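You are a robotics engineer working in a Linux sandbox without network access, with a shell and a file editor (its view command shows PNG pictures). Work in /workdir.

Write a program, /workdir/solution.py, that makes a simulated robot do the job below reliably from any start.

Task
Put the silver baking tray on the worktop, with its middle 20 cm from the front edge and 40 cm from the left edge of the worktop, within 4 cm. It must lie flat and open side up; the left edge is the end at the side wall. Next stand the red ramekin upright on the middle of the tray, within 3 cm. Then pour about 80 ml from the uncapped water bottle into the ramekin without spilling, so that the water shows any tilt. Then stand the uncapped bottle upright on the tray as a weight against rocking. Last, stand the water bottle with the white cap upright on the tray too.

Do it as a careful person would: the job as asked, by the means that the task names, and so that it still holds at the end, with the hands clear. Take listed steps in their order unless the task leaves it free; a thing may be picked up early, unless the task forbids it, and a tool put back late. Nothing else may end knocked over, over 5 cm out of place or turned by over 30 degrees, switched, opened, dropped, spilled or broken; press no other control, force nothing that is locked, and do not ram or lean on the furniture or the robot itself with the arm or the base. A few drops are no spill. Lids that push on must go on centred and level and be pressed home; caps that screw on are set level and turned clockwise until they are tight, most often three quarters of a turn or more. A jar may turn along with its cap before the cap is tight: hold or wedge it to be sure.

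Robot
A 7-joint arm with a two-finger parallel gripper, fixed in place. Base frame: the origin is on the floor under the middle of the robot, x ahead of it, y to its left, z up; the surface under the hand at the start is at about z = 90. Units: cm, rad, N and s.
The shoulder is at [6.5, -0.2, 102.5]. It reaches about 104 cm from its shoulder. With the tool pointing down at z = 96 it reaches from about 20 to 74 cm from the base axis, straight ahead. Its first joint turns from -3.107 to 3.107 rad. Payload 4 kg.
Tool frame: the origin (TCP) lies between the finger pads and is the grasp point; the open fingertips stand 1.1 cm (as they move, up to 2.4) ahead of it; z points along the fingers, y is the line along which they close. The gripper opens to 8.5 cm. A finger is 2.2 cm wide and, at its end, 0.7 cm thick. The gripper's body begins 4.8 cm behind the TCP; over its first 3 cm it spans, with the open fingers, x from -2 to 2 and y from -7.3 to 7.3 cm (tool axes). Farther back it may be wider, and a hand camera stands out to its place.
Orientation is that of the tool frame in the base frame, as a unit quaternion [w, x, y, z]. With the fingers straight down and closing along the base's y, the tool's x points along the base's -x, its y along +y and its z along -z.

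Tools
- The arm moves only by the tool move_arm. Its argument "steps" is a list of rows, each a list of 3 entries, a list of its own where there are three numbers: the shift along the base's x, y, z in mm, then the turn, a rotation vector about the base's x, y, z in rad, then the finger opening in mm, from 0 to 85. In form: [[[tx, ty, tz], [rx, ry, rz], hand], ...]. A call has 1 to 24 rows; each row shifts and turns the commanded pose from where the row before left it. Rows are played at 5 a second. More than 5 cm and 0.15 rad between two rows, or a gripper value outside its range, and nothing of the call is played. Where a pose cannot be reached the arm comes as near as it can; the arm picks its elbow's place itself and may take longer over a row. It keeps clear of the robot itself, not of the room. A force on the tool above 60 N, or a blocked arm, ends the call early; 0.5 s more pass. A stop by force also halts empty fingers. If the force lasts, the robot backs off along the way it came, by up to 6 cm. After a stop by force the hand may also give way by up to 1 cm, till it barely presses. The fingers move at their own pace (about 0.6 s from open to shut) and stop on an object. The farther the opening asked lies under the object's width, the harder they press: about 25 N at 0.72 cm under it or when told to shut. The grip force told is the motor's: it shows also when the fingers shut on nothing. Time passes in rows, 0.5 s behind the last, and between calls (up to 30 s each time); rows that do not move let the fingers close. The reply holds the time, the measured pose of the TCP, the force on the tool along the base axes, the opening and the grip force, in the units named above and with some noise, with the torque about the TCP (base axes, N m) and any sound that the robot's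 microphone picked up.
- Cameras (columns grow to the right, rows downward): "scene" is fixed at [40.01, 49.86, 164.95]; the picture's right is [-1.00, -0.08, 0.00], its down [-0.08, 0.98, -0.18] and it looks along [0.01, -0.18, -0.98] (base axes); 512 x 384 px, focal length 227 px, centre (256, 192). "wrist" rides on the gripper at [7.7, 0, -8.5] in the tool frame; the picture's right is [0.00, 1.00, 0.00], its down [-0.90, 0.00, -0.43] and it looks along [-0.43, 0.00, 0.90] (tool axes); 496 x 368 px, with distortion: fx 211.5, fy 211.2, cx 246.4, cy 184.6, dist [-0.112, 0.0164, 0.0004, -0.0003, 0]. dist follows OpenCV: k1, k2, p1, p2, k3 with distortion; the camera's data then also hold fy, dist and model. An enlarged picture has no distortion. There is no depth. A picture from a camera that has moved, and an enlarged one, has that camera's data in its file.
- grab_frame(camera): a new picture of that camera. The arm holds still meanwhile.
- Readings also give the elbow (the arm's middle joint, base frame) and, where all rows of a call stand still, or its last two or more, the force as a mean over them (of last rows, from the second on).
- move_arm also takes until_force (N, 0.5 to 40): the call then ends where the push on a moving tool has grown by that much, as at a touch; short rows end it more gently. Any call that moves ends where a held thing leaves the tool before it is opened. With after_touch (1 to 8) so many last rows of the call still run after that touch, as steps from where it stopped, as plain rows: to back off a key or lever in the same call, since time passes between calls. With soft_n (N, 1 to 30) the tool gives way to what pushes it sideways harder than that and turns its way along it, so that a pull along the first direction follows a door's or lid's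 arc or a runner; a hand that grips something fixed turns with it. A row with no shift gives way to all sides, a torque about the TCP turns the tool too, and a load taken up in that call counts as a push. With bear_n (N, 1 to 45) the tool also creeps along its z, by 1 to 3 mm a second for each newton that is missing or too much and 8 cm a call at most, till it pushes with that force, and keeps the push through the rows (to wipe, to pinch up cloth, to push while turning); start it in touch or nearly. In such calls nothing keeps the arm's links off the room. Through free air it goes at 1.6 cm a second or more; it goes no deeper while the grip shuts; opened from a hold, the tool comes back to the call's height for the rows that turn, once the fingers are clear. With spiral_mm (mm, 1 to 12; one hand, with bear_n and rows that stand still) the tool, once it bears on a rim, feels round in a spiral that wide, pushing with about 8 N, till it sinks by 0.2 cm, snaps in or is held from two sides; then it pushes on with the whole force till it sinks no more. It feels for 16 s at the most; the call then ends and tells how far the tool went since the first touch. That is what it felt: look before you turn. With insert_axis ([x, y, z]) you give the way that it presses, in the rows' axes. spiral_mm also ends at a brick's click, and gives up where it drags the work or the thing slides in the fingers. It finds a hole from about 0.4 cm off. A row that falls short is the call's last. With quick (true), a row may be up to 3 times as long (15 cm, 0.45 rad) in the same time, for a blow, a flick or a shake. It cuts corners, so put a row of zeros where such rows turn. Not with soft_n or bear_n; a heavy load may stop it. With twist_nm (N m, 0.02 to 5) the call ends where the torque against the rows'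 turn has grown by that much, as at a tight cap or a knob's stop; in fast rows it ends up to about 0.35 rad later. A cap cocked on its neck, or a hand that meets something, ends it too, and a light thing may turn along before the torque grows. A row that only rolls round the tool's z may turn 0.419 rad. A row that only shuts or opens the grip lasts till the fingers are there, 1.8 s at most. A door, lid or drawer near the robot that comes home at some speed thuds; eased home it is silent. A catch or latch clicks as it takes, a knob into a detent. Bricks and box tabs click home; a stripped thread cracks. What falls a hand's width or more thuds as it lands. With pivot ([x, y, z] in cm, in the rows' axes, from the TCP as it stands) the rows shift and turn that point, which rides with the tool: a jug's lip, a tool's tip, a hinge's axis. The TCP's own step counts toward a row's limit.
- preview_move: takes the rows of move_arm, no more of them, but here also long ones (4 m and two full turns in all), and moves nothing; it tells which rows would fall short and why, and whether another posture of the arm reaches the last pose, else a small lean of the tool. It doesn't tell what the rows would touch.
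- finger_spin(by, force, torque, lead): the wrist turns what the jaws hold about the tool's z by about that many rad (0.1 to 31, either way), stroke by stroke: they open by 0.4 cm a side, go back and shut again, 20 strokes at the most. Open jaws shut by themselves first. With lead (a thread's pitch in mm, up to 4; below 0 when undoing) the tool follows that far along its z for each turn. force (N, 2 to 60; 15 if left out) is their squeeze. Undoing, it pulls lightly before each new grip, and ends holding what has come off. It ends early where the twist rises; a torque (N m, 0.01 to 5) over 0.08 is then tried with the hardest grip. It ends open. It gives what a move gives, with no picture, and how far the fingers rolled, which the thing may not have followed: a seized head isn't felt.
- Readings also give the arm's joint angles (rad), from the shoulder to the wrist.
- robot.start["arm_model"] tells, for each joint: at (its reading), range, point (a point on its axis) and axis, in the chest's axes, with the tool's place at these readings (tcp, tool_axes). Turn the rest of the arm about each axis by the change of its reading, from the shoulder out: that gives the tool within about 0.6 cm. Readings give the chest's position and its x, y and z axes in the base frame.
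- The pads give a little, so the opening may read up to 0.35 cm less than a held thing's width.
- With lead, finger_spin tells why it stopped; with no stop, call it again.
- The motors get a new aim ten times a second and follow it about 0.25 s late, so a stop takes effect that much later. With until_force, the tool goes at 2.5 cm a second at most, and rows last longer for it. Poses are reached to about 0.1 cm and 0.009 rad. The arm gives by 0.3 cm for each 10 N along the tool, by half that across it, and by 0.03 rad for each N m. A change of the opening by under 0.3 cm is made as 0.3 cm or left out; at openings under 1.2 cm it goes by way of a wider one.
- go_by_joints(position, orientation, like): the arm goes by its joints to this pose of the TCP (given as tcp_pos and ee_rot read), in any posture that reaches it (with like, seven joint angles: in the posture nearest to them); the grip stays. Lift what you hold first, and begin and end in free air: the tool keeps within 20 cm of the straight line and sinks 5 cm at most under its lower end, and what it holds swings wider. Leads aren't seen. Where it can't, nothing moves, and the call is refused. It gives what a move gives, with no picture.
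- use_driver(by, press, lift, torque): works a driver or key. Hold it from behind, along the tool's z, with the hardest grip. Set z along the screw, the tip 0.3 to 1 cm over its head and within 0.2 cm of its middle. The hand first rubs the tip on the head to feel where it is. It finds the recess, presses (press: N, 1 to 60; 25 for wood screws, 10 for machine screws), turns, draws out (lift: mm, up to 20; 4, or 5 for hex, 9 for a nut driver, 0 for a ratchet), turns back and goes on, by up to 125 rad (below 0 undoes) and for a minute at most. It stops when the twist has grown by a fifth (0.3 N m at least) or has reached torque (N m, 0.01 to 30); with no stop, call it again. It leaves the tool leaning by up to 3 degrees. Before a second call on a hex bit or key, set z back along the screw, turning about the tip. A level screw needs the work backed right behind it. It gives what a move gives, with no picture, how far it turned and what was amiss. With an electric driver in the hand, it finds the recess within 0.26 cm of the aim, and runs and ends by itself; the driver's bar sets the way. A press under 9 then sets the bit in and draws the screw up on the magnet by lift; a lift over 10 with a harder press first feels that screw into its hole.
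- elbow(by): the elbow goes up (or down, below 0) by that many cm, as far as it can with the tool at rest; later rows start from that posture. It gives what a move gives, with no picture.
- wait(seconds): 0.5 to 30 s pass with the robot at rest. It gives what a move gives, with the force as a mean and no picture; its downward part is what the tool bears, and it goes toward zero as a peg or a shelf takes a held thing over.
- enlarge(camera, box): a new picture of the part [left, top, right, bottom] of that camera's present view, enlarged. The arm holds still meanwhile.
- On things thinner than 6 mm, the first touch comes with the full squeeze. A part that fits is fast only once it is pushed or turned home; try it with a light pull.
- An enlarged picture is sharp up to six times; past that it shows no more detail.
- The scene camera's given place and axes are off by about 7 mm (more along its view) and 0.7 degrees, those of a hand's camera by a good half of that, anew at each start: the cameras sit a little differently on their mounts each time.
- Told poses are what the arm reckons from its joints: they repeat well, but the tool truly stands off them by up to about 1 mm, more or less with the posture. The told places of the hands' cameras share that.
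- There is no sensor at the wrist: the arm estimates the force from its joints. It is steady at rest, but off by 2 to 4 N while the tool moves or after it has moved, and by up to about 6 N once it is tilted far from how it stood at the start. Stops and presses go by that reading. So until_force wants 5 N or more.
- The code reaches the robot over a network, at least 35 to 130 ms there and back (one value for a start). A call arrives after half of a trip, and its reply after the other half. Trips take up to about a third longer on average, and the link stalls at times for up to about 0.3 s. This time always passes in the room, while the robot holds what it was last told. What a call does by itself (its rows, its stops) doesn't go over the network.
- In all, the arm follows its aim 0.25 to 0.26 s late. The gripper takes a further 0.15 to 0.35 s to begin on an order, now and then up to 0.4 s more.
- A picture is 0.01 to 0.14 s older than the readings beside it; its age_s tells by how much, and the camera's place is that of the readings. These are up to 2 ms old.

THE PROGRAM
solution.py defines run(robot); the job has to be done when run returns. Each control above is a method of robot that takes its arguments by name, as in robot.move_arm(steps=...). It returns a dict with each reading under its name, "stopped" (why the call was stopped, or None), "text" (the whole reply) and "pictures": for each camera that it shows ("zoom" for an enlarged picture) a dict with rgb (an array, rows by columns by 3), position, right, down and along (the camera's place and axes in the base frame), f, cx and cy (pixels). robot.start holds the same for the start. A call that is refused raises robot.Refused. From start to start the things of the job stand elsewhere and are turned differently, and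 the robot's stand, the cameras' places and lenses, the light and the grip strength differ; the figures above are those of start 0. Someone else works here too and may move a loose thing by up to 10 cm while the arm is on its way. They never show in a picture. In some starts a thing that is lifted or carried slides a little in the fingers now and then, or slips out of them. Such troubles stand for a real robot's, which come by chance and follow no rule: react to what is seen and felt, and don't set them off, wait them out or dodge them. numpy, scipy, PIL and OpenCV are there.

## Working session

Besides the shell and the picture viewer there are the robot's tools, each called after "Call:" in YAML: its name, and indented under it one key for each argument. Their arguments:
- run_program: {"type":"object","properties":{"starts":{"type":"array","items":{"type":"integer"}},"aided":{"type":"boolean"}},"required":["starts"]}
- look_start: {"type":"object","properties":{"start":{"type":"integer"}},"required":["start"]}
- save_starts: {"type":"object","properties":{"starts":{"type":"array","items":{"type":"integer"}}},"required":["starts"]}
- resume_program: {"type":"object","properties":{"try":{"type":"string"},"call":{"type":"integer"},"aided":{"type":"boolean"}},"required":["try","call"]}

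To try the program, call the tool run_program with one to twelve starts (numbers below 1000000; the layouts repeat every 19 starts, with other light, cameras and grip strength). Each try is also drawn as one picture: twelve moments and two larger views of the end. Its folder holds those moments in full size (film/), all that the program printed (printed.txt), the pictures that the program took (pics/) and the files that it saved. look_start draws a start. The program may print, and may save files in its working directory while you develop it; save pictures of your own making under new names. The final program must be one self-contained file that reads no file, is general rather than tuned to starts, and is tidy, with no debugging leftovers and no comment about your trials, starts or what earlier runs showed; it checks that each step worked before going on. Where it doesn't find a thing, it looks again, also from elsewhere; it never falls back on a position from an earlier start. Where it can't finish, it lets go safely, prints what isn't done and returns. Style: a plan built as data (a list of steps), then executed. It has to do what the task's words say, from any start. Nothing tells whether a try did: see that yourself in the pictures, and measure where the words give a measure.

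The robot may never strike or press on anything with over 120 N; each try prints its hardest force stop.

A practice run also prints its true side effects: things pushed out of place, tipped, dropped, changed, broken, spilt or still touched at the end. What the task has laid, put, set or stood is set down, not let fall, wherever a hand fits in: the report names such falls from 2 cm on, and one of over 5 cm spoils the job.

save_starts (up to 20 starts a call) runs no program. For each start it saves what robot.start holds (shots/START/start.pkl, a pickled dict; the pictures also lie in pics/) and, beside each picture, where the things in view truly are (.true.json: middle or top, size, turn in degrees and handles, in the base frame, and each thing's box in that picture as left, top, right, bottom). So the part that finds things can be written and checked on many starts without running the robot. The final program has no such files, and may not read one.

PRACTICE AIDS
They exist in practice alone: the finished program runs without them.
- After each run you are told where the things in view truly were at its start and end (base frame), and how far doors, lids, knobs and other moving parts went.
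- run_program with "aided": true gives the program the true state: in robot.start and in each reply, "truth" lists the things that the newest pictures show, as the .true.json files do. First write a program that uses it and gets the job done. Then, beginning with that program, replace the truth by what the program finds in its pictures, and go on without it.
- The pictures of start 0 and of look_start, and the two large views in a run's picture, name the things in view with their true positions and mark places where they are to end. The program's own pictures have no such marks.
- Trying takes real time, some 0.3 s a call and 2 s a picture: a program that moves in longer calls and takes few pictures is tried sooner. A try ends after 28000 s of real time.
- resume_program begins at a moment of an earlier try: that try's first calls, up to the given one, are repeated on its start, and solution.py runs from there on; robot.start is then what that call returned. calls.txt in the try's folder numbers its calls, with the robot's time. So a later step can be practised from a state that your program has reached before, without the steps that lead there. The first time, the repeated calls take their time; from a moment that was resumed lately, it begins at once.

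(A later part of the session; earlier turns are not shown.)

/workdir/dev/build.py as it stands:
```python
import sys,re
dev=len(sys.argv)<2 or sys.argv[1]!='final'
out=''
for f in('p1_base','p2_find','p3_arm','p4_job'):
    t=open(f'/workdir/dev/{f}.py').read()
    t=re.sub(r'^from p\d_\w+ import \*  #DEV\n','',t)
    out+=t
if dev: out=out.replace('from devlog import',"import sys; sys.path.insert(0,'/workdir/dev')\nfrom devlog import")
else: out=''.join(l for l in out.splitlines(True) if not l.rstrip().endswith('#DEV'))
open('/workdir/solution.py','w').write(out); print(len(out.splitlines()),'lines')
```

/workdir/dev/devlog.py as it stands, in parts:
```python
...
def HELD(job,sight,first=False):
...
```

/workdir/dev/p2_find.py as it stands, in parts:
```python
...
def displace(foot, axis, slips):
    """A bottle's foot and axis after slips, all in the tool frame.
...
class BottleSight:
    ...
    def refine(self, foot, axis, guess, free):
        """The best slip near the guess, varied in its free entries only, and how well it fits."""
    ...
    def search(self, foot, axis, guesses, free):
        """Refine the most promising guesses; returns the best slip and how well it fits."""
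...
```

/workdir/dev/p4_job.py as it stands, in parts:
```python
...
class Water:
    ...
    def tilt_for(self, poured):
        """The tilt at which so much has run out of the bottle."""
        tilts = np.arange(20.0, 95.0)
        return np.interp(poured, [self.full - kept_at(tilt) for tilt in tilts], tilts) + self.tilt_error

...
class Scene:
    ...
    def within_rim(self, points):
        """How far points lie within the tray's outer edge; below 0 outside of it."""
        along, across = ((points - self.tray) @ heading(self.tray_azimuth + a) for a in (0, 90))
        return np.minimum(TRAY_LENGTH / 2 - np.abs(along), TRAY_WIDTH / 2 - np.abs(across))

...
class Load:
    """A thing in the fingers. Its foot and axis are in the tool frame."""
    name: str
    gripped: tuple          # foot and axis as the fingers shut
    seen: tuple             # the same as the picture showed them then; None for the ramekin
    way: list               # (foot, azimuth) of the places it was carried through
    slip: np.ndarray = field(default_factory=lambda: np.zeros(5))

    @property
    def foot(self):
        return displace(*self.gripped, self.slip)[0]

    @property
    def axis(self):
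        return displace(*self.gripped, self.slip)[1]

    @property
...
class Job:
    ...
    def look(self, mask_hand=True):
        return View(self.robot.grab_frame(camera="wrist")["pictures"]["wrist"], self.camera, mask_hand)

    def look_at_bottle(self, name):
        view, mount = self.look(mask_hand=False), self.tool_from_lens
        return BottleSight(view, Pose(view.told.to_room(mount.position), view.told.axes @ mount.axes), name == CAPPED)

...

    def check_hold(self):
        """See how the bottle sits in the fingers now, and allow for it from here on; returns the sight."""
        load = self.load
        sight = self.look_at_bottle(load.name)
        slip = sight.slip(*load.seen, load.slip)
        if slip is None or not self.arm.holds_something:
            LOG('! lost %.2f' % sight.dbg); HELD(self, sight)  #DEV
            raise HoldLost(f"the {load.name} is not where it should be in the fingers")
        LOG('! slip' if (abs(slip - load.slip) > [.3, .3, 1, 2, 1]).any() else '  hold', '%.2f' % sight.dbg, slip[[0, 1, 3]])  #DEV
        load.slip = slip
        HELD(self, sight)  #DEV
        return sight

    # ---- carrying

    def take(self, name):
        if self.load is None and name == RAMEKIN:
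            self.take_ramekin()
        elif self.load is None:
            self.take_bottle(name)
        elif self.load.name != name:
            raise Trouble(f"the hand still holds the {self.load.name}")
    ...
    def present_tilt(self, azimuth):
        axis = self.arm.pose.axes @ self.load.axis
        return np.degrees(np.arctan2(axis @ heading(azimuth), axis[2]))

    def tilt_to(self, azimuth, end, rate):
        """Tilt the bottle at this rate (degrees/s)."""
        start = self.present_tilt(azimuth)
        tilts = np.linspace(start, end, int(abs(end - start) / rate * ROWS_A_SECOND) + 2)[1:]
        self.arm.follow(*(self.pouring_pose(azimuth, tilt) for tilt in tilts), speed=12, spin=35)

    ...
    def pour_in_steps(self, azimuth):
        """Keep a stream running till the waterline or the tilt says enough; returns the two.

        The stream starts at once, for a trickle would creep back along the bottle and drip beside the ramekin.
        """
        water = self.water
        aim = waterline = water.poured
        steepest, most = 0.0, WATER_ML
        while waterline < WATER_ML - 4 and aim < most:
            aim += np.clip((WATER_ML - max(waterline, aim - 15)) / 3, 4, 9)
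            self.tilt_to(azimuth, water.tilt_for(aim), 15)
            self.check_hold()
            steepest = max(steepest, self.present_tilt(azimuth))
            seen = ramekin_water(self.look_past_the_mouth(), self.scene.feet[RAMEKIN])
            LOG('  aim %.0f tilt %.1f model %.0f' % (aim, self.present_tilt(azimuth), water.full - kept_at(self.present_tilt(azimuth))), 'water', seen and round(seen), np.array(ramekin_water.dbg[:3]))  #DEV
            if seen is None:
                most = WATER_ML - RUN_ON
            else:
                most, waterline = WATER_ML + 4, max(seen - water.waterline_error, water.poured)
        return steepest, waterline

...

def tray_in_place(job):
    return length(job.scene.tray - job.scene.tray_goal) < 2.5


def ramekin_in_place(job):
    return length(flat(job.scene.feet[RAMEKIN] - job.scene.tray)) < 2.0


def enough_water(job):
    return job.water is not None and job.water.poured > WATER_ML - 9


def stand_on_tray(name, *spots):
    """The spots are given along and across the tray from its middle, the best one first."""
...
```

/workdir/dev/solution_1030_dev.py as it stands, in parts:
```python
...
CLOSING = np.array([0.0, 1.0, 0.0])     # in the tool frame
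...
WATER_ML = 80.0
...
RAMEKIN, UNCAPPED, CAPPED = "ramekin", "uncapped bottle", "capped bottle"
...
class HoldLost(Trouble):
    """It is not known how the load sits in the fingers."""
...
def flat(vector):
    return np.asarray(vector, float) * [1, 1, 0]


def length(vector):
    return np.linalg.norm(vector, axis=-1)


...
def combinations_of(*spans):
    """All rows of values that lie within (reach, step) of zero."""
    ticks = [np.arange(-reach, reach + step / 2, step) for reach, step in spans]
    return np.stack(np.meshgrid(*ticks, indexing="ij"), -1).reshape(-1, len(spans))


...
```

```bash
cd /workdir; cat dev/p2_find.py
```

```text
from p1_base import *  #DEV


# ---------------------------------------------------------------- finding things

def woodness(view):
    """1 on bare wood, 0 on anything grey."""
    return np.clip((view.red + view.yellow - 0.22) / 0.2, 0, 1)


def redness(view):
    """Above 0 on the ramekin's outside; the colours of very dark parts mean nothing."""
    return np.clip(view.red - view.yellow, 0, 0.8) * (cv2.blur(np.nan_to_num(view.light, nan=5), (5, 5)) > 3.2)


def balance_colours(camera, views):
    """Take the colour cast from the grey parts of these views."""
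    ratios = np.vstack([v.ratios[(v.light > 3.8) & (v.light < 5.45)] for v in views])
    warmth = ratios.sum(1)
    camera.cast = np.median(ratios[warmth < np.percentile(warmth, [10, 90]).mean() - 0.1], 0)


def grain_matches(views, plane):
    """Spots of wood grain that two views share, as (view, ray, other view, other ray)."""
    maps = []
    for view in views:
        grain = view.sample(view.light, plane)
        facing = (view.position - plane)[..., 2] / length(view.position - plane) > 0.4
        wood = facing & (view.sample(woodness(view), plane) > 0.5)
        grain = np.nan_to_num(grain)
        grain = ndimage.gaussian_filter(grain, 1) - ndimage.gaussian_filter(grain, 5)
        maps.append((np.clip(128 + 900 * grain, 0, 255).astype(np.uint8), ndimage.minimum_filter(wood, 15)))
    for i, j in combinations(range(len(views)), 2):
        (one, wood_one), (other, wood_other) = maps[i], maps[j]
        spots = cv2.goodFeaturesToTrack(one, 120, 0.01, 9, mask=(wood_one & wood_other).astype(np.uint8), blockSize=13)
        if spots is None:
            continue
        found, there, _ = cv2.calcOpticalFlowPyrLK(one, other, spots, None, winSize=(21, 21), maxLevel=2)
        again, back, _ = cv2.calcOpticalFlowPyrLK(other, one, found, None, winSize=(21, 21), maxLevel=2)
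        good = (there & back).ravel().astype(bool) & (length(again - spots).ravel() < 0.5)
        rays = []
        for view, cells in ((views[i], spots), (views[j], found)):
            row, column = cells[good, 0, 1:], cells[good, 0, :1]
            points = plane[0, 0] + row * (plane[1, 0] - plane[0, 0]) + column * (plane[0, 1] - plane[0, 0])
            rays += [view, (points - view.position) @ view.axes]
        yield rays


def calibrate(camera, views, middle):
    """Fit the camera's mount so that the views agree on where the worktop's grain lies."""
    def on_surface(view, rays):
        rays = rays @ view.axes.T
        return (view.position + rays * (middle[2] - view.position[2]) / rays[:, 2:])[:, :2]

    def misfit(error, matches):
        camera.set_mount(error)
        gaps = [on_surface(one, rays) - on_surface(other, other_rays) for one, rays, other, other_rays in matches]
        return np.r_[np.concatenate(gaps).ravel() / 0.08, error / 0.5]

    for _ in range(2):
        matches = list(grain_matches(views, grid(middle, 60, 0.25)))
        if sum(len(match[1]) for match in matches) < 30:
            return
        camera.set_mount(optimize.least_squares(misfit, camera.error, loss="soft_l1", args=(matches,)).x)
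    camera.dbg = (sum(len(m[1]) for m in matches), np.median(np.abs(misfit(camera.error, matches))) * .08, camera.error)  #DEV


def mosaic(views, feature, plane):
    """A feature of the pictures laid onto a level plane."""
    return seen_mean(np.array([view.sample(feature(view), plane) for view in views]), 0, least=1e-6)


def outer_edge(wood, plane, azimuth):
    """The line across this azimuth at which the wood begins: (its length in sight, azimuth, offset)."""
    normal, cell = heading(azimuth), length(plane[1, 0] - plane[0, 0])
    offsets = plane @ normal
    rise = np.nan_to_num(np.dstack(np.gradient(wood))) @ normal[:2]
    near_first_wood = np.abs(offsets - np.percentile(offsets[wood > 0.5], 2)) < 5
    votes, bounds = np.histogram(offsets[near_first_wood], np.arange(-150, 150, 0.25),
                                 weights=rise[near_first_wood] * cell)
    votes = np.convolve(votes, np.hanning(11), "same")
    return votes.max(), azimuth, bounds[votes.argmax()] + 0.125


def find_front_edge(views, middle):
    """The direction into the worktop and the front edge's distance from the robot, or None."""
    plane = grid(middle, 70, 0.5)
    wood = mosaic(views, woodness, plane)
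    if (wood > 0.5).sum() < 2000:
        return None
    lines = [outer_edge(wood, plane, a) for a in azimuth_of(middle) + np.arange(-90, 90, 1.5)]
    rough = max(lines, key=lambda line: line[0] * (line[2] > 10))[1]
    extent, azimuth, offset = max(outer_edge(wood, plane, a) for a in rough + np.arange(-1.5, 1.5, 0.1))
    return (heading(azimuth), offset) if extent > 30 else None


def find_left_edge(views, middle, inward, front):
    """The left edge's offset along the front edge, or None."""
    plane = grid(middle, 90, 0.5)
    wood = mosaic(views, woodness, plane)
    wood[np.abs(plane @ inward - front - 16) > 15] = np.nan
    if not (wood > 0.5).any():
        return None
    extent, _, offset = outer_edge(wood, plane, azimuth_of(inward) - 90)
    return offset if extent > 12 else None


def tray_outline(azimuth, margin):
    """Points along the straight parts of the tray's rim, moved outward by margin."""
    along, across = heading(azimuth), heading(azimuth + 90)
    half_length, half_width = TRAY_LENGTH / 2, TRAY_WIDTH / 2
    sides = [(along, half_length, across, half_width), (across, half_width, along, half_length)]
    return np.vstack([np.arange(2 - reach, reach - 1.9)[:, None] * run + sign * (out + margin) * normal
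                      for run, reach, normal, out in sides for sign in (1, -1)])


def find_tray(views, near, reach):
    """The tray's middle (at the height of near) and its long side's azimuth, or None."""
    rim = near + UP * TRAY_HEIGHT
    plane = grid(rim, reach + 26, 1.0)
    wood = np.nan_to_num(mosaic(views, woodness, plane), nan=0.4).astype(np.float32)
    guesses = []
    for azimuth in np.arange(0.0, 180.0, 3.0):
        kernel = np.zeros((53, 53), np.float32)
        for margin, sign in ((1.2, 1), (-1.2, -1)):
            cells = np.round(tray_outline(azimuth, margin)[:, :2] + 26).astype(int)
            np.add.at(kernel, tuple(cells.T), sign)
        fit = cv2.matchTemplate(wood, kernel, cv2.TM_CCORR)
        i, j = np.unravel_index(fit.argmax(), fit.shape)
        guesses.append((fit[i, j], *plane[i + 26, j + 26, :2], azimuth))
    maps = [(view, woodness(view)) for view in views]

    def contrast(pose, margin):
        outside, inside = (np.r_[pose[:2], rim[2]] + tray_outline(pose[2], m) for m in (margin, -margin))
        steps = [view.sample(image, outside) - view.sample(image, inside) for view, image in maps]
        return np.nan_to_num(seen_mean(seen_mean(np.array(steps), 0, least=1e-6), least=0.5))

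    pose, _ = climb(lambda p: contrast(p, 0.6) + contrast(p, 0.3) + contrast(p, 0.15),
                    np.array(max(guesses)[1:]), [0.7, 0.7, 2])
    find_tray.dbg = contrast(pose, 0.8)  #DEV
    return (np.r_[pose[:2], near[2]], pose[2]) if contrast(pose, 0.8) > 0.55 else None


def find_ramekin(views, near, reach, rise=0.0):
    """The foot of an upright ramekin that stands at the height of near or up to rise above it, or None."""
    circle = heading(np.arange(0.0, 360.0, 7.5))
    maps = [(view, redness(view)) for view in views]

    def ring(middles, radius):
        points = middles[..., None, :] + radius * circle
        return seen_mean(np.array([view.sample(image, points) for view, image in maps]), 0, least=1e-6)

    def contrast(middles, slack):
        """Red on the rim's outer edge, and none within it nor beyond it."""
        rim = np.sqrt(np.max([ring(middles, RAMEKIN_RADIUS - 0.1 + s) for s in slack], 0))
        within, beyond = ring(middles, RAMEKIN_RADIUS - 0.9), ring(middles, RAMEKIN_RADIUS + 0.6)
        return np.nan_to_num(seen_mean(rim - 2 * within - 0.3 * beyond, least=0.45))

    plane = grid(near + UP * RAMEKIN_HEIGHT, reach + RAMEKIN_RADIUS, 0.35)
    reddest = np.nan_to_num([view.sample(image, plane) for view, image in maps]).max(0)
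    guesses = plane[(ndimage.maximum_filter(reddest, 27) > 0.25) & (np.abs(plane - near)[..., :2].max(-1) < reach)]
    if not len(guesses):
        return None
    guesses = np.vstack([guesses + UP * up for up in np.arange(0, rise + 0.1, 0.9)])
    guess = guesses[contrast(guesses, (-0.2, 0, 0.2)).argmax()]

    def bounded(fit):
        return np.r_[fit[:2], np.clip(fit[2], plane[0, 0, 2], plane[0, 0, 2] + rise)]

    fit, score = climb(lambda p: contrast(bounded(p), [np.clip(p[3], -0.25, 0.25)]),
                       np.r_[guess, 0], [0.15, 0.15, 0.3, 0.1])
    find_ramekin.dbg = score  #DEV
    return bounded(fit) - UP * RAMEKIN_HEIGHT if score > 0.18 else None


def find_far_rim(view, near):
    """The foot of a ramekin close to near whose far rim shows through the tilted bottle, or None."""
    red = redness(view)
    arc = heading(azimuth_of(np.cross(UP, view.axes[:, 0])) + np.arange(-80.0, 81.0, 5.0))
    feet = near + np.pad(combinations_of((1.5, 0.06), (1.5, 0.06)), [(0, 0), (0, 1)])
    on, within, beyond = (view.sample(red, (feet + UP * RAMEKIN_HEIGHT)[:, None] + (RAMEKIN_RADIUS + out) * arc)
                          for out in (-0.1, -0.6, 0.4))
    scores = np.nan_to_num(seen_mean(np.tanh((on - np.maximum(within, beyond)) / 0.1)))
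    find_far_rim.dbg = scores.max()  #DEV
    return feet[scores.argmax()] if scores.max() > 0.3 else None


def label_hue(view):
    """Above 0 on a bottle's cream label, below 0 on its brown band; 0 on wood and on grey."""
    hue = np.clip(view.yellow - 1.75 * view.red, -0.15, 0.2) * np.clip((view.yellow - 0.08) / 0.1, 0, 1)
    plain = (view.light < 3.9) | (view.red - view.yellow > 0.15)
    return np.where(plain, 0, hue)


def bottle_face(view, feet, heights, sides):
    """Points on the side of upright bottles that faces the camera, indexed [bottle, height, side]."""
    toward = flat(view.position - feet)[..., None, None, :]
    toward /= length(toward)[..., None]
    radius = np.interp(heights, *BOTTLE_PROFILE.T)[:, None]
    bulge = np.sqrt(np.maximum(radius ** 2 - sides ** 2, 0))
    return (feet[..., None, None, :] + heights[:, None, None] * UP
            + sides[:, None] * np.cross(UP, toward) + bulge[..., None] * toward)


def label_match(view, hue, feet, step):
    """How well the view shows a bottle's label above each of these feet."""
    heights, sides = np.arange(7.0, 14.2, step), np.arange(-4.0, 4.01, step)
    profile = np.interp(heights, [7.7, 8.2, 8.7, 9.4, 12.3, 13.0], [-0.2, -0.8, -0.7, 1, 1, 0])
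    pattern = profile[:, None] * np.interp(np.abs(sides), [2.8, 3.3], [1, 0])
    pattern = (pattern - pattern.mean()) / pattern.std()
    seen = view.sample(hue, bottle_face(view, feet, heights, sides))
    seen = seen.reshape(*seen.shape[:-2], -1)
    seen = seen - seen_mean(seen)[..., None]
    return seen_mean(seen * pattern.ravel(), least=0.75) / np.sqrt(seen_mean(seen ** 2) + 0.03 ** 2)


def find_bottles(views, near, reach, least):
    """The feet of upright bottles that stand at the height of near, the surest first."""
    hues = [cv2.GaussianBlur(label_hue(view), (0, 0), 0.6) for view in views]

    def match(feet, step):
        """The views count the more, the more from the side they see the label."""
        scores = np.array([label_match(view, hue, feet, step) for view, hue in zip(views, hues)])
        sight_lines = np.array([feet + UP * 10.5 - view.position for view in views])
        weights = (length(flat(sight_lines)) / length(sight_lines)) ** 2
        return np.nansum(weights * scores, 0) / (weights * np.where(np.isfinite(scores), 1, 0.5)).sum(0)

    plane = grid(near, reach, 0.7)
    hints = [view.sample(cv2.blur(hue, (5, 5)), plane + UP * 11) > 0.07 for view, hue in zip(views, hues)]
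    guesses = plane[ndimage.maximum_filter(np.any(hints, 0), 9)]
    scores = match(guesses, 0.5) if len(guesses) else np.zeros(1)
    fits = []
    while scores.max() > least - 0.15 and len(fits) < 6:
        fits.append(climb(lambda p: match(np.r_[p, near[2]], 0.2), guesses[scores.argmax(), :2], [0.4, 0.4]))
        scores[length(guesses - guesses[scores.argmax()]) < 5.5] = 0
    feet = []
    find_bottles.dbg = []  #DEV
    for spot, score in sorted(fits, key=lambda fit: -fit[1]):
        if score > least and all(length(spot - foot[:2]) > 5.5 for foot in feet):
            feet.append(np.r_[spot, near[2]])
            find_bottles.dbg.append(score)  #DEV
    return feet


def shoulder_of(view, foot):
    return bottle_face(view, foot, np.arange(13.5, 16.1, 0.25), np.arange(-1.8, 1.9, 0.3)).reshape(-1, 3)


def has_clear_shoulder(views, foot):
    """Above its label a bottle looks greyish, not like the wood behind it."""
    return not any(seen_mean(view.sample(view.red + view.yellow, shoulder_of(view, foot))) > 0.43 for view in views)


def cap_whiteness(views, foot):
    """How much whiter than its shoulder a bottle's top is, in the view where it is least so."""
    top = grid(foot + UP * (BOTTLE_HEIGHT + 0.35), 0.75, 0.25).reshape(-1, 3)
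    lifts = []
    for view in views:
        blue = view.light - (view.red + 2 * view.yellow) / 3
        on_top, on_shoulder = (view.sample(blue, points) for points in (top, shoulder_of(view, foot)))
        lifts.append(np.percentile(on_top, 65) - np.percentile(on_shoulder, 35))
    cap_whiteness.dbg = np.array(lifts)  #DEV
    return min((lift for lift in lifts if np.isfinite(lift)), default=np.nan)


def bottle_edges(capped):
    """The curves that show on a bottle from close by, as arrays indexed [curve, point].

    They hold: height, radius, the wall's slope, the side (for outlines), the angle from the camera (for hoops),
    the sign of the step in paleness (0 if it has none) and the weight.
    """
    def outline(low, high, radius=None, sign=0):
        heights = np.linspace(low, high, 12)
        radii = np.full(12, radius) if radius else np.interp(heights, *BOTTLE_PROFILE.T)
        return [(heights, radii, np.gradient(radii, heights), side, 0, side * sign, 1) for side in (1, -1)]

    def hoop(height, radius, first, last, sign, weight=1):
        return [(height, radius, 0, 0, np.radians(np.linspace(first, last, 12)), sign, weight)]

    body = outline(8.4, 12.6) + outline(13.0, 15.4) + outline(15.5, 17.6)
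    label = [hoop(height, 3.08, -55, 55, sign, 2)[0] for height, sign in ((12.65, 1), (12.47, -1), (7.85, -1))]
    ring = hoop(17.9, 1.43, -75, 75, 1)
    cap = outline(18.35, 19.7, 1.62, 1) + hoop(18.35, 1.62, -70, 70, 1) + hoop(19.7, 1.62, 80, 280, 1)
    neck = outline(18.2, 19.3) + hoop(18.1, 1.25, -70, 70, -1) + hoop(18.1, 1.43, 80, 280, 1)
    curves = body + label + ring + (cap if capped else neck)
    return np.array([np.broadcast_arrays(*curve) for curve in curves]).swapaxes(0, 1)


def displace(foot, axis, slips):
    """A bottle's foot and axis after slips, all in the tool frame.

    A slip is its shoulder's shift along the axis, toward the wrist and along the closing, then its lean and roll.
    """
    back = np.cross(CLOSING, axis)
    axes = turn(np.radians(slips[..., 3:] @ np.array([CLOSING, back]))) @ axis
    return foot + 14 * (axis - axes) + slips[..., :3] @ np.array([axis, back, CLOSING]), axes


class BottleSight:
    """Fits a bottle before or between the fingers to the edges in a view. Places are in the tool frame."""
    STEPS = np.array([0.05, 0.05, 0.05, 1.0, 0.5])      # a just visible change of each entry of a slip

    def __init__(self, view, tool, capped):
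        self.view, self.tool, self.edges = view, tool, bottle_edges(capped)
        channels = np.dstack([view.light, 2.5 * np.where(view.light > 3.3, view.red + view.yellow, 0)])
        self.sharp, self.soft = (self.gradients(channels, blur) for blur in (1.0, 1.7))

    @staticmethod
    def gradients(channels, blur):
        """Slopes to the right and downward, scaled by the contrast nearby."""
        slopes = np.dstack([ndimage.gaussian_filter(channels, (blur, blur, 0), order)
                            for order in ((0, 1, 0), (1, 0, 0))])
        contrast = np.sqrt(cv2.GaussianBlur((slopes ** 2).sum(-1), (0, 0), 12) + 0.02 ** 2)
        return (slopes / contrast[..., None]).astype(np.float32)

    def match(self, gradients, feet, axes):
        heights, radii, slopes, sides, angles, signs, weights = self.edges[..., None]
        feet, axes = feet.reshape(-1, 1, 1, 3), axes.reshape(-1, 1, 1, 3)
        eye = self.tool.to_local(self.view.position) - feet
        rise = (eye * axes).sum(-1, keepdims=True)
        distance = length(eye - rise * axes)[..., None]
        toward = (eye - rise * axes) / distance
        angles = angles + sides * np.arccos(np.clip((radii - slopes * (heights - rise)) / distance, -1, 1))
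        points = feet + heights * axes + radii * (np.cos(angles) * toward + np.sin(angles) * np.cross(axes, toward))
        pixels = self.view.project(self.tool.to_room(points)).astype(np.float32)
        run = np.gradient(pixels, axis=2)
        run /= length(run)[..., None] + 1e-6
        seen = cv2.remap(gradients, pixels.reshape(len(feet), -1, 2), None, cv2.INTER_LINEAR, borderValue=[np.nan] * 4)
        seen = seen.reshape(*pixels.shape[:-1], 4)
        across = seen[..., :2] * run[..., 1:] - seen[..., 2:] * run[..., :1]
        across = (across[:, :, :-2] + across[:, :, 1:-1] + across[:, :, 2:]) / 3
        signs, weights = signs[:, 0], weights[:, 0]
        strength = np.tanh(np.where(signs, signs * (across @ [0.7, -0.7]), length(across)))
        label_edge_on = (heights < 13) & (distance - radii < 0.1 * (rise - heights))    # it then shows as an outline
        strength = np.where(label_edge_on[:, :, 1:-1, 0], 0.2 + 0.3 * np.tanh(length(across)), strength)
        return (weights * np.nan_to_num(strength, nan=0.3)).mean((1, 2)) / weights.mean()

    def refine(self, foot, axis, guess, free):
        """The best slip near the guess, varied in its free entries only, and how well it fits."""
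        def filled(values):
            slip = np.zeros(5)
            slip[free] = values
            return slip

        values, quality = climb(lambda values: self.match(self.sharp, *displace(foot, axis, filled(values)))[0],
                                guess[free], self.STEPS[free])
        self.dbg = quality  #DEV
        return filled(values), quality

    def search(self, foot, axis, guesses, free):
        """Refine the most promising guesses; returns the best slip and how well it fits."""
        scores = np.concatenate([self.match(self.soft, *displace(foot, axis, part))
                                 for part in np.array_split(guesses, len(guesses) // 2000 + 1)])
        fits = []
        for _ in range(8):
            guess = guesses[scores.argmax()]
            scores[(np.abs(guesses - guess) < 4 * self.STEPS).all(1)] = -1
            fits.append(self.refine(foot, axis, guess, free))
        self.dbg = max(fit[1] for fit in fits)  #DEV
        return max(fits, key=lambda fit: fit[1])

    def place(self, foot, axis):
        """Just where a bottle shows that stands about here, as foot and axis; or None."""
        guesses = np.pad(combinations_of((0.7, 0.1), (1.0, 0.1), (0.5, 0.1)), [(0, 0), (0, 2)])
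        slip, quality = self.search(foot, axis, guesses, [0, 1, 2, 3, 4])
        return displace(foot, axis, slip) if quality > 0.52 else None

    def slip(self, foot, axis, last_slip):
        """How the bottle has slid and turned between the fingers since it showed here, or None."""
        free = [0, 1, 2, 3]
        slip, quality = self.refine(foot, axis, last_slip, free)
        if quality < 0.6:
            guesses = combinations_of((3.0, 0.12), (2.0, 0.1), (0, 1), (20.0, 2.5), (0, 1)) - [2.64, 0, 0, 0, 0]
            between_pads = np.abs(np.cross(*displace(foot, axis, guesses)) @ CLOSING) < 2.4
            found = self.search(foot, axis, guesses[between_pads], free)
            slip, quality = max((slip, quality), found, key=lambda fit: fit[1])
        self.dbg = quality  #DEV
        return slip if quality > 0.45 else None


def ramekin_water(view, foot):
    """The ml in the ramekin, from the waterline on its wall at both sides of the pouring bottle; or None."""
    sides = np.arange(50.0, 120.0, 1.5)
    arc = heading(azimuth_of(np.cross(UP, view.axes[:, 0])) + np.r_[sides, -sides])
    red = redness(view)

    def rim_match(feet):
        middles = feet[..., None, :] + UP * RAMEKIN_HEIGHT
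        on, within, beyond = (view.sample(red, middles + (RAMEKIN_RADIUS + out) * arc) for out in (-0.1, -0.45, 0.3))
        return np.nan_to_num(seen_mean(on - np.maximum(within, beyond)))

    guesses = grid(foot, 0.6, 0.1).reshape(-1, 3)
    foot, quality = climb(rim_match, guesses[rim_match(guesses).argmax()], [0.05] * 3)
    heights = np.arange(0.6, 4.0, 0.02)
    warmth = view.sample(2 * view.red + view.yellow, foot + heights[:, None, None] * UP + RAMEKIN_BORE * arc)
    steps = seen_mean(np.clip(ndimage.gaussian_filter1d(warmth, 6, axis=0, order=1) * 15, -0.1, 0.3), least=0.2)
    best = np.nan_to_num(steps).argmax()
    ramekin_water.dbg = (quality, heights[best], steps[best], *foot)  #DEV
    return np.pi * RAMEKIN_BORE ** 2 * (heights[best] - 0.8) if quality > 0.25 and steps[best] > 0.08 else None


def water_level(view, foot, axis):
    """The water's height in a bottle that is held about upright, from the far edge of its surface; or None."""
    heights = np.arange(9.0, 17.0, 0.02)
    radii = np.interp(heights, *BOTTLE_PROFILE.T) - BOTTLE_WALL
    far_side = heading(azimuth_of(foot - view.position) + np.arange(-70.0, 71.0, 2.0))
    edges = (foot + heights[:, None] * axis)[:, None] + radii[:, None, None] * far_side
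    warmer, brighter = (ndimage.gaussian_filter(np.nan_to_num(view.sample(image, edges)), (4, 1.4), order=(1, 0))
                        for image in (2 * view.red + view.yellow, view.light))
    above_label = heights[:, None] > 13.4
    steps = np.percentile(warmer + 0.6 * brighter * above_label, 30, axis=1)
    water_level.dbg = (heights, steps)  #DEV
    level = heights[steps.argmax()]
    return level if steps.max() > 1.4 * steps[np.abs(heights - level) > 0.4].max() else None
```

```bash
cd /workdir; cat dev/p3_arm.py; cat dev/devlog.py; cat dev/showlog.py; cat dev/lastz.py
```

```text
from p2_find import *  #DEV


# ---------------------------------------------------------------- the arm

def subdivide(poses, step, step_rad):
    """The straight way through these poses in small steps, without the first pose."""
    way = []
    for start, end in zip(poses, poses[1:]):
        shift, twist = end.position - start.position, turn_between(start.axes, end.axes)
        count = int(np.ceil(max(length(shift) / step, length(twist) / step_rad, 1e-6)))
        way += [Pose(start.position + shift * part, turn(twist * part) @ start.axes)
                for part in np.arange(1, count + 1) / count]
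    return way


def hand_spheres(opening):
    """Spheres (x, y, z, radius in the tool frame) round fingers, camera and wrist."""
    half = opening / 20
    pairs = [(0, half + 0.4, 0.3, 1.2), (0, half + 0.8, -2.0, 1.4), (0, half / 2 + 3.3, -5.5, 2.0), (8, 2.5, -9.5, 2.8)]
    middle = [(0, 0, -9, 4.3), (0, 0, -14, 4.6), (0, 0, -19, 4.8), (0, 0, -25, 5.0), (0, 0, -31, 6.5)]
    return np.vstack([pairs, np.multiply(pairs, [1, -1, 1, 1]), middle])


def gaps(poses, spheres, obstacles):
    """For each upright cylinder (foot, radius, height), its least gap to spheres that ride with the tool."""
    centres = np.array([pose.to_room(spheres[:, :3]) for pose in poses[:1] + subdivide(poses, 1.5, 0.05)])
    return {name: (np.hypot(np.maximum(length(flat(centres - foot)) - radius, 0),
                            np.maximum(centres[..., 2] - foot[2] - height, 0)) - spheres[:, 3]).min()
            for name, (foot, radius, height) in obstacles.items()}


class Arm:
    """Moves the tool through poses, and raises Trouble where it does not get there."""

    def __init__(self, robot):
        self.robot = robot
        model, chest = robot.start["arm_model"], np.array(robot.start["chest axes"])
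        origin = np.array(robot.start["chest position"])
        self.joint_zero, self.limits = np.array(model["at"]), np.array(model["range"]).T
        self.joint_points = origin + np.array(model["point"]) @ chest
        self.joint_axes = np.array(model["axis"]) @ chest
        self.joint_axes /= length(self.joint_axes)[:, None]
        self.tool_zero = Pose(origin + np.array(model["tcp"]) @ chest, (np.array(model["tool_axes"]) @ chest).T)
        self.opening = OPEN
        self.note(robot.start)

    def note(self, reply):
        self.reading = reply
        w, x, y, z = reply["ee_rot"]
        self.pose = Pose(np.array(reply["tcp_pos"], float), Rotation.from_quat([x, y, z, w]).as_matrix())

    def call(self, control, **arguments):
        try:
            self.note(control(**arguments))
        except self.robot.Refused as refusal:
            raise Trouble(f"the robot refused a move: {refusal}") from refusal

    def forward(self, joints):
        """The tool's pose at these joint angles, and the joints' points and axes."""
        rotation, shift, points, axes = np.eye(3), np.zeros(3), [], []
        turns = turn(self.joint_axes * (joints - self.joint_zero)[:, None])
        for point, axis, turned in zip(self.joint_points, self.joint_axes, turns):
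            points.append(rotation @ point + shift)
            axes.append(rotation @ axis)
            shift, rotation = shift + rotation @ (point - turned @ point), rotation @ turned
        tool = Pose(rotation @ self.tool_zero.position + shift, rotation @ self.tool_zero.axes)
        return tool, np.array(points), np.array(axes)

    def leeway(self, joints):
        """How far a posture is from the joints' limits (rad) or from the robot's own mast (dm)."""
        tool, points, _ = self.forward(joints)
        links = np.vstack([np.linspace(points[3], points[5], 8), np.linspace(points[5], tool.position, 8)])
        from_mast = min(length(links - MAST_HEAD).min() - 11, length(flat(links - MAST_FOOT)).min() - 8)
        return min((joints - self.limits[0]).min(), (self.limits[1] - joints).min(), from_mast / 10)

    def posture(self, pose):
        """Joint angles with the elbow up for this pose, and their leeway."""
        wrist = pose.to_room(np.array([0, 0, -WRIST_TO_TOOL])) - self.joint_points[1]
        cosine = (wrist @ wrist - UPPER_ARM ** 2 - FOREARM ** 2) / (2 * UPPER_ARM * FOREARM)
        elbow = np.arccos(np.clip(cosine, -1, 0.92))
        shoulder = (np.arctan2(length(wrist[:2]), wrist[2])
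                    - np.arctan2(FOREARM * np.sin(elbow), UPPER_ARM + FOREARM * np.cos(elbow)))
        seeds = [np.array([np.radians(azimuth_of(wrist)), shoulder, 0, elbow, roll, 1.3, spin])
                 for roll in (-1.6, -0.8, 0, 0.8, 1.6) for spin in np.arange(-2.5, 2.6, 1)]
        joints = max(seeds, key=lambda seed: np.trace(self.forward(seed)[0].axes.T @ pose.axes))
        freedom = np.diag([1, 1, 0.02, 1, 1, 1, 1])
        for _ in range(40):
            tool, points, axes = self.forward(joints)
            error = np.r_[pose.position - tool.position, 20 * turn_between(tool.axes, pose.axes)]
            if length(error) < 0.05:
                return joints, self.leeway(joints)
            jacobian = np.vstack([np.cross(axes, tool.position - points).T, 20 * axes.T])
            step = freedom @ jacobian.T @ np.linalg.solve(jacobian @ freedom @ jacobian.T + 0.5 * np.eye(6), error)
            joints = np.clip(joints + step * min(1, 0.3 / np.abs(step).max()), *self.limits)
        return joints, -1.0

    def expect(self, pose):
        if length(pose.position - self.pose.position) > 0.8 or length(turn_between(self.pose.axes, pose.axes)) > 0.05:
            raise Trouble("the arm fell short of its aim")

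    def go_by_joints(self, pose):
        x, y, z, w = Rotation.from_matrix(pose.axes).as_quat().tolist()
        self.call(self.robot.go_by_joints, position=pose.position.tolist(), orientation=[w, x, y, z],
                  like=self.posture(pose)[0].tolist())
        self.expect(pose)

    def travel(self, pose):
        """Cross free air; where the robot finds no way, swing out wider."""
        try:
            self.go_by_joints(pose)
        except Trouble:
            LOG('! swings wider', self.pose.position, pose.position)  #DEV
            middle, twist = (self.pose.position + pose.position) / 2, turn_between(self.pose.axes, pose.axes)
            self.go_by_joints(Pose(middle + 8 * heading(azimuth_of(middle)) + UP * 2, turn(twist / 2) @ self.pose.axes))
            self.go_by_joints(pose)

    def play(self, poses, speed, spin, **stops):
        """Go through the poses at speed (cm/s) and spin (degrees/s); returns why it stopped, if it did."""
        way = [self.pose] + subdivide([self.pose, *poses], speed / ROWS_A_SECOND, np.radians(spin) / ROWS_A_SECOND)
        rows = [[(10 * (b.position - a.position)).tolist(), turn_between(a.axes, b.axes).tolist(), self.opening]
                for a, b in zip(way, way[1:])]
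        for first in range(0, len(rows), ROWS_A_CALL):
            self.call(self.robot.move_arm, steps=rows[first:first + ROWS_A_CALL], **stops)
            if self.reading["stopped"]:
                return self.reading["stopped"]
        return None

    def follow(self, *poses, speed=15.0, spin=30.0):
        stopped = self.play(poses, speed, spin)
        if stopped:
            raise Trouble(stopped)
        self.expect(poses[-1])

    def feel(self, pose, force):
        """Go slowly toward the pose; tells whether the tool met something on the way."""
        return self.play([pose], 1.2, 10.0, until_force=force) is not None

    def grip(self, opening):
        """Ask for this opening (mm); returns the fingers' gap (cm) and force (N)."""
        self.opening = float(opening)
        self.call(self.robot.move_arm, steps=[[[0, 0, 0], [0, 0, 0], self.opening]] * 5)
        return self.reading["finger_gap"], self.reading["grasp_force"]

    @property
    def holds_something(self):
        return self.reading["grasp_force"] > 3 and self.reading["finger_gap"] > 0.3

    def wait(self, seconds):
        self.call(self.robot.wait, seconds=seconds)
import numpy as np
np.set_printoptions(precision=2,suppress=True,linewidth=200)
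_S={}
def LOG(*a):
    s=' '.join(str(x) for x in a); sp=_S.get('spy')
    open('log.txt','a').write('%5.0f %3d %s\n'%(sp.t if sp else 0,sp.n if sp else 0,s))
    if s.startswith(('!','poured')): print(s[:110])
class SPY:
    """practice only: logs what the truth aid says about things that moved"""
    def __init__(self,robot):
        self._r=robot; self.t=0; self.n=0; self.truth=None; self.known=[]; self.gripping=False; _S['spy']=self; self.last=robot.start; self.see(robot.start,True)
    def __getattr__(self,k):
        f=getattr(self._r,k)
        if k in('start','Refused') or not callable(f): return f
        def g(**kw):
            r=f(**kw); self.n+=1; self.t=r.get('t',self.t)
            if 'tcp_pos' in r: self.last=r
            if r.get('stopped') and 'as was asked' not in r['stopped']: LOG('! stopped',k,r['stopped'])
            if k=='grab_frame': self.see(r); self.pic=r['pictures'].get('wrist')
            return r
        return g
    def see(self,r,first=False):
        if not r.get('truth'): return
        self.truth=r['truth']; tcp=np.array(self.last['tcp_pos'])
        for t in r['truth']:
            if 'centre' not in t: continue
            c=np.array(t['centre']); same=[k for k in self.known if k[0]==t['name']]
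            k=min(same,key=lambda k:np.linalg.norm(k[1]-c),default=None)
            d=99 if k is None else np.linalg.norm(k[1]-c)
            if k is None or (t['name'] in('water bottle','bottle cap') and len(same)<2 and d>6): self.known.append([t['name'],c]); continue
            if d>.5:
                held=self.last['grasp_force']>3 and np.linalg.norm(c-tcp)<14
                if not held and t['name']!='bottle cap': LOG('  true move',t['name'],k[1],'->',c,'tilt',t.get('tilt'),'tcp',tcp)
                k[1]=c
def HELD(job,sight,first=False):
    sp=_S['spy']
    if not sp.truth: return
    b=min((t for t in sp.truth if t['name']=='water bottle'),key=lambda t:np.linalg.norm(np.array(t['centre'])-sight.tool.position))
    import pickle
    pickle.dump(dict(n=sp.n,first=first,pic=sp.pic,truth=b,tool=(sight.tool.position,sight.tool.axes),cam=(job.camera.error,job.camera.cast),name=job.load.name.split()[0],foot=job.load.foot,slip=job.load.slip,seen=job.load.seen),open('held.pkl','ab'))
    ld=job.load; ax=sight.tool.axes@ld.axis
    F=np.array([ld.axis,np.cross([0,1,0],ld.axis),[0,1,0]])
    LOG('      true-est',F@(sight.tool.to_local(np.array(b['centre']))-ld.foot-9.65*ld.axis),'tilt',b['tilt'],'est %.1f'%np.degrees(np.arccos(min(ax[2],1))),'grip h %.1f'%(-ld.foot@ld.axis))
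def _zoom(job,cam,pic,P,half):
    import lib; return lib.zoom_at(job.robot,cam,pic,P,half)
def FINAL(job):
    if 'ramekin' in job.scene.feet and job.load is None:
        from p3_arm import Pose,tool_axes,heading,UP
        r=job.scene.feet['ramekin']; job.arm.travel(Pose(r-12*heading(75.)+UP*28,tool_axes(75,42)))
        p=job.robot.grab_frame(camera='wrist')['pictures']['wrist']; _zoom(job,'wrist',p,r+[0,0,3],9)
import sys,re,os
"""compact log: joins hold/slip lines with their true-est line"""
L=open(sys.argv[1]+'/log.txt').read().splitlines(); lo=int(sys.argv[2]) if len(sys.argv)>2 else 0; hi=int(sys.argv[3]) if len(sys.argv)>3 else 10**6
out=[]
for l in L:
    n=int(l.split()[1])
    if not lo<=n<=hi or 'confirm' in l or 'chose' in l or (' pin ' in l and 'None' not in l and 'ALL' not in os.environ): continue
    l=re.sub(r'\s+',' ',l).replace('[ ','[').replace(' ]',']')
    if 'true-est' in l and ' hold ' not in out[-1] and 'slip' not in out[-1] and 'lost' not in out[-1]: continue
    if 'true-est' in l: out[-1]+=' |'+l.split('true-est')[1].replace('grip h','h')
    else: out.append(l)
print('\n'.join(l for l in out if 'ALL' in os.environ or not (' hold ' in l or ' grip ' in l or ' pinch ' in l or ' set down' in l or 'true move' in l and l.count('tilt 0'))))
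import glob,cv2,numpy as np,sys
ims=[]
for r in sys.argv[2:]:
  for d in sorted(glob.glob('/workdir/runs/%s*'%r)):
    z=sorted(glob.glob(d+'/pics/*zoom*.png')); im=cv2.imread(z[-1]); h,w=im.shape[:2]
    im=cv2.resize(im[:,w//8:-w//8],(400,400),interpolation=cv2.INTER_CUBIC).astype(float); im=np.clip((im-np.percentile(im,8))*200/np.ptp(np.percentile(im,[8,95]))+20,0,255).astype(np.uint8); cv2.putText(im,d.split('/')[-1],(4,18),0,.6,(0,255,255),2); ims.append(im)
c=int(sys.argv[1])
while len(ims)%c: ims.append(ims[0]*0)
cv2.imwrite('/tmp/a.png',np.vstack([np.hstack(ims[i:i+c]) for i in range(0,len(ims),c)]))
```

```bash
cd /workdir && python3 - <<'EOF'
import re
p='dev/p2_find.py'; t=open(p).read()
old=t[t.index("    def slip(self, foot, axis, last_slip):"):t.index("def ramekin_water")]
new='''    def slip(self, foot, axis, last_slip, good_fit):
        """How the bottle has slid and turned between the fingers since it showed here, and how well that fits."""
        free = [0, 1, 2, 3]
        near = self.refine(foot, axis, last_slip, free)
        if near[1] > good_fit:
            return near
        guesses = combinations_of((3.0, 0.12), (2.0, 0.1), (0, 1), (20.0, 2.5), (0, 1)) - [2.64, 0, 0, 0, 0]
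        between_pads = np.abs(np.cross(*displace(foot, axis, guesses)) @ CLOSING) < 2.4
        return max(near, self.search(foot, axis, guesses[between_pads], free), key=lambda fit: fit[1])


'''
t=t.replace(old,new)
t=t.replace("quality > 0.25 and steps[best] > 0.08","quality > 0.25 and steps[best] > 0.1")
open(p,'w').write(t)

p='dev/p4_job.py'; t=open(p).read()
old=t[t.index("    def check_hold(self):"):t.index("    # ---- carrying")]
new='''    def check_hold(self, hurry=False):
        """See how the bottle sits in the fingers now, and allow for it from here on; returns the sight.

        In a hurry it is searched for at length only where it fits clearly worse than at the last look.
        """
        load = self.load
        sight = self.look_at_bottle(load.name)
        slip, fit = sight.slip(*load.seen, load.slip, np.clip(load.fit - 0.08, 0.47, 0.6) if hurry else 0.6)
        if fit < 0.45 or not self.arm.holds_something:
            LOG('! lost %.2f' % fit); HELD(self, sight)  #DEV
            raise HoldLost(f"the {load.name} is not where it should be in the fingers")
        LOG('! slip' if (abs(slip - load.slip) > [.3, .3, 1, 2, 1]).any() else '  hold', '%.2f' % fit, slip[[0, 1, 3]])  #DEV
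        load.slip, load.fit = slip, fit
        HELD(self, sight)  #DEV
        return sight

'''
t=t.replace(old,new)
t=t.replace('''    slip: np.ndarray = field(default_factory=lambda: np.zeros(5))
''','''    slip: np.ndarray = field(default_factory=lambda: np.zeros(5))
    fit: float = 1.0        # how well that slip fitted the last picture
''')
t=t.replace('''        steepest, most = 0.0, WATER_ML
        while waterline''','''        steepest, most = 0.0, WATER_ML
        self.tilt_to(azimuth, max(water.tilt_for(aim) - 8, self.present_tilt(azimuth)), 15)
        self.check_hold()
        while waterline''')
t=t.replace('''            self.tilt_to(azimuth, water.tilt_for(aim), 15)
            self.check_hold()
''','''            self.tilt_to(azimuth, water.tilt_for(aim), 15)
            self.check_hold(hurry=True)
''')
old=t[t.index("def tray_in_place(job):"):t.index("def enough_water(job):")]
new='''def tray_in_place(job):
    """A tray that bears something is moved again only where it is well off."""
    scene = job.scene
    laden = any(scene.within_rim(foot) > 2.0 for foot in scene.feet.values())
    return length(scene.tray - scene.tray_goal) < (3.2 if laden else 2.0)


def ramekin_in_place(job):
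    """The same goes for a ramekin with water in it."""
    return length(flat(job.scene.feet[RAMEKIN] - job.scene.tray)) < (2.5 if job.water else 1.6)


'''
t=t.replace(old,new)
open(p,'w').write(t)
EOF
grep -n "\.slip(" dev/*.py | head; python3 dev/build.py; python3 dev/showlog.py runs/$(ls runs | grep 045 | grep 230) | sed -n 1,60p
```

```text
dev/e10.py:14:        sg=S.slip(*seen); qg=S.dbg
dev/e8.py:11:        t=time.time(); S=BottleSight(d['view'],d['T'],cap); s=S.slip(*seen,np.zeros(5)); t=time.time()-t
dev/h1.py:19:    s.refine=spy; s.slip(*h['seen'],np.zeros(5)); slip,q=max(got,key=lambda r:r[1])
dev/h4.py:13:        m=M(viz.load(P+n+'_wrist.png'),c); t=time.time(); r=m.slip(ref,axis); print(n,np.array(m.dbg),'%.1fs'%(time.time()-t))
dev/h4.py:23:    m=M(h['pic'],c,th); r=m.slip(ref,ax)
dev/h8.py:20:        m=M(n); s=m.slip(ref,ax); print(run,n,np.array(m.dbg),'LOST' if s is None else 'moved' if s[1].any() else 'same')
dev/h9.py:24:    s.refine=spy; s.slip(*h['seen'],np.zeros(5)); slip,q=max(got,key=lambda r:r[1])
dev/old_p4.py:392:        slip = sight.slip(load.marks, load.axis)
dev/p4_job.py:494:        slip, fit = sight.slip(*load.seen, load.slip, np.clip(load.fit - 0.08, 0.47, 0.6) if hurry else 0.6)
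dev/solution_0915_dev.py:1233:        slip = sight.slip(*load.seen, load.slip)
1561 lines
 18 7 worktop [-21.86 60.06 90.] 45.113724860861566 (191, np.float64(0.06410714408297746), array([0.05, 0.06, -0.86, -0.23, 0.18, 0.04]))
 32 11 survey 2 tray [43.01 42.8] -44.7 [39.19 16.71] [43.21 4.31] [56.25 5.72] [0.7 0.67 0.43] 0.39
 32 11 put the tray in its place
 71 26 survey 2 tray [20.34 45.79] -45.1 [39.19 16.67] [43.2 4.28] [56.26 5.68] [0.71 0.66 0.42] 0.38
 71 26 stand the ramekin on the middle of the tray
 115 47 survey 2 tray [20.36 45.78] -45.4 [20.35 45.68] [43.2 4.31] [56.24 5.67] [0.7 0.67] 0.36
 115 47 pour 80 ml into the ramekin
 146 81 level 14.60 400 ml 387/6
 150 83 ! slip 0.74 [-0.4 0.39 4.72]
 150 83 ramekin [-0.06 0.12 0.] 0.64
 154 86 aim 9 tilt 74.2 model 6 water 8 [0.79 0.98 0.14]
 157 89 aim 18 tilt 76.5 model 23 water 32 [0.8 1.5 0.13]
 160 92 aim 27 tilt 76.4 model 22 water 41 [0.79 1.68 0.13]
 163 95 aim 36 tilt 78.1 model 39 water 48 [0.79 1.84 0.21]
 165 98 aim 45 tilt 78.2 model 41 water 54 [0.8 1.98 0.18]
 166 101 aim 54 tilt 79.0 model 51 water 71 [0.8 2.34 0.19]
 169 104 aim 58 tilt 79.4 model 57 water 80 [0.8 2.54 0.2]
 180 109 level 11.72 321 ml 208/38
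 180 109 poured: tilt 79.4 gives 65, waterline 80, bottle 79
 180 109 stand the uncapped bottle on the tray
 208 121 survey 2 tray [20.3 45.83] -45.0 [20.36 45.64] [32.73 42.33] [56.23 5.69] [0.7 0.68] 0.36
 208 121 stand the capped bottle on the tray
 270 163 survey 2 tray [20.41 45.83] -45.3 [20.33 45.61] [32.79 42.22] [24.59 33.53] [0.71 0.65] 0.34
```

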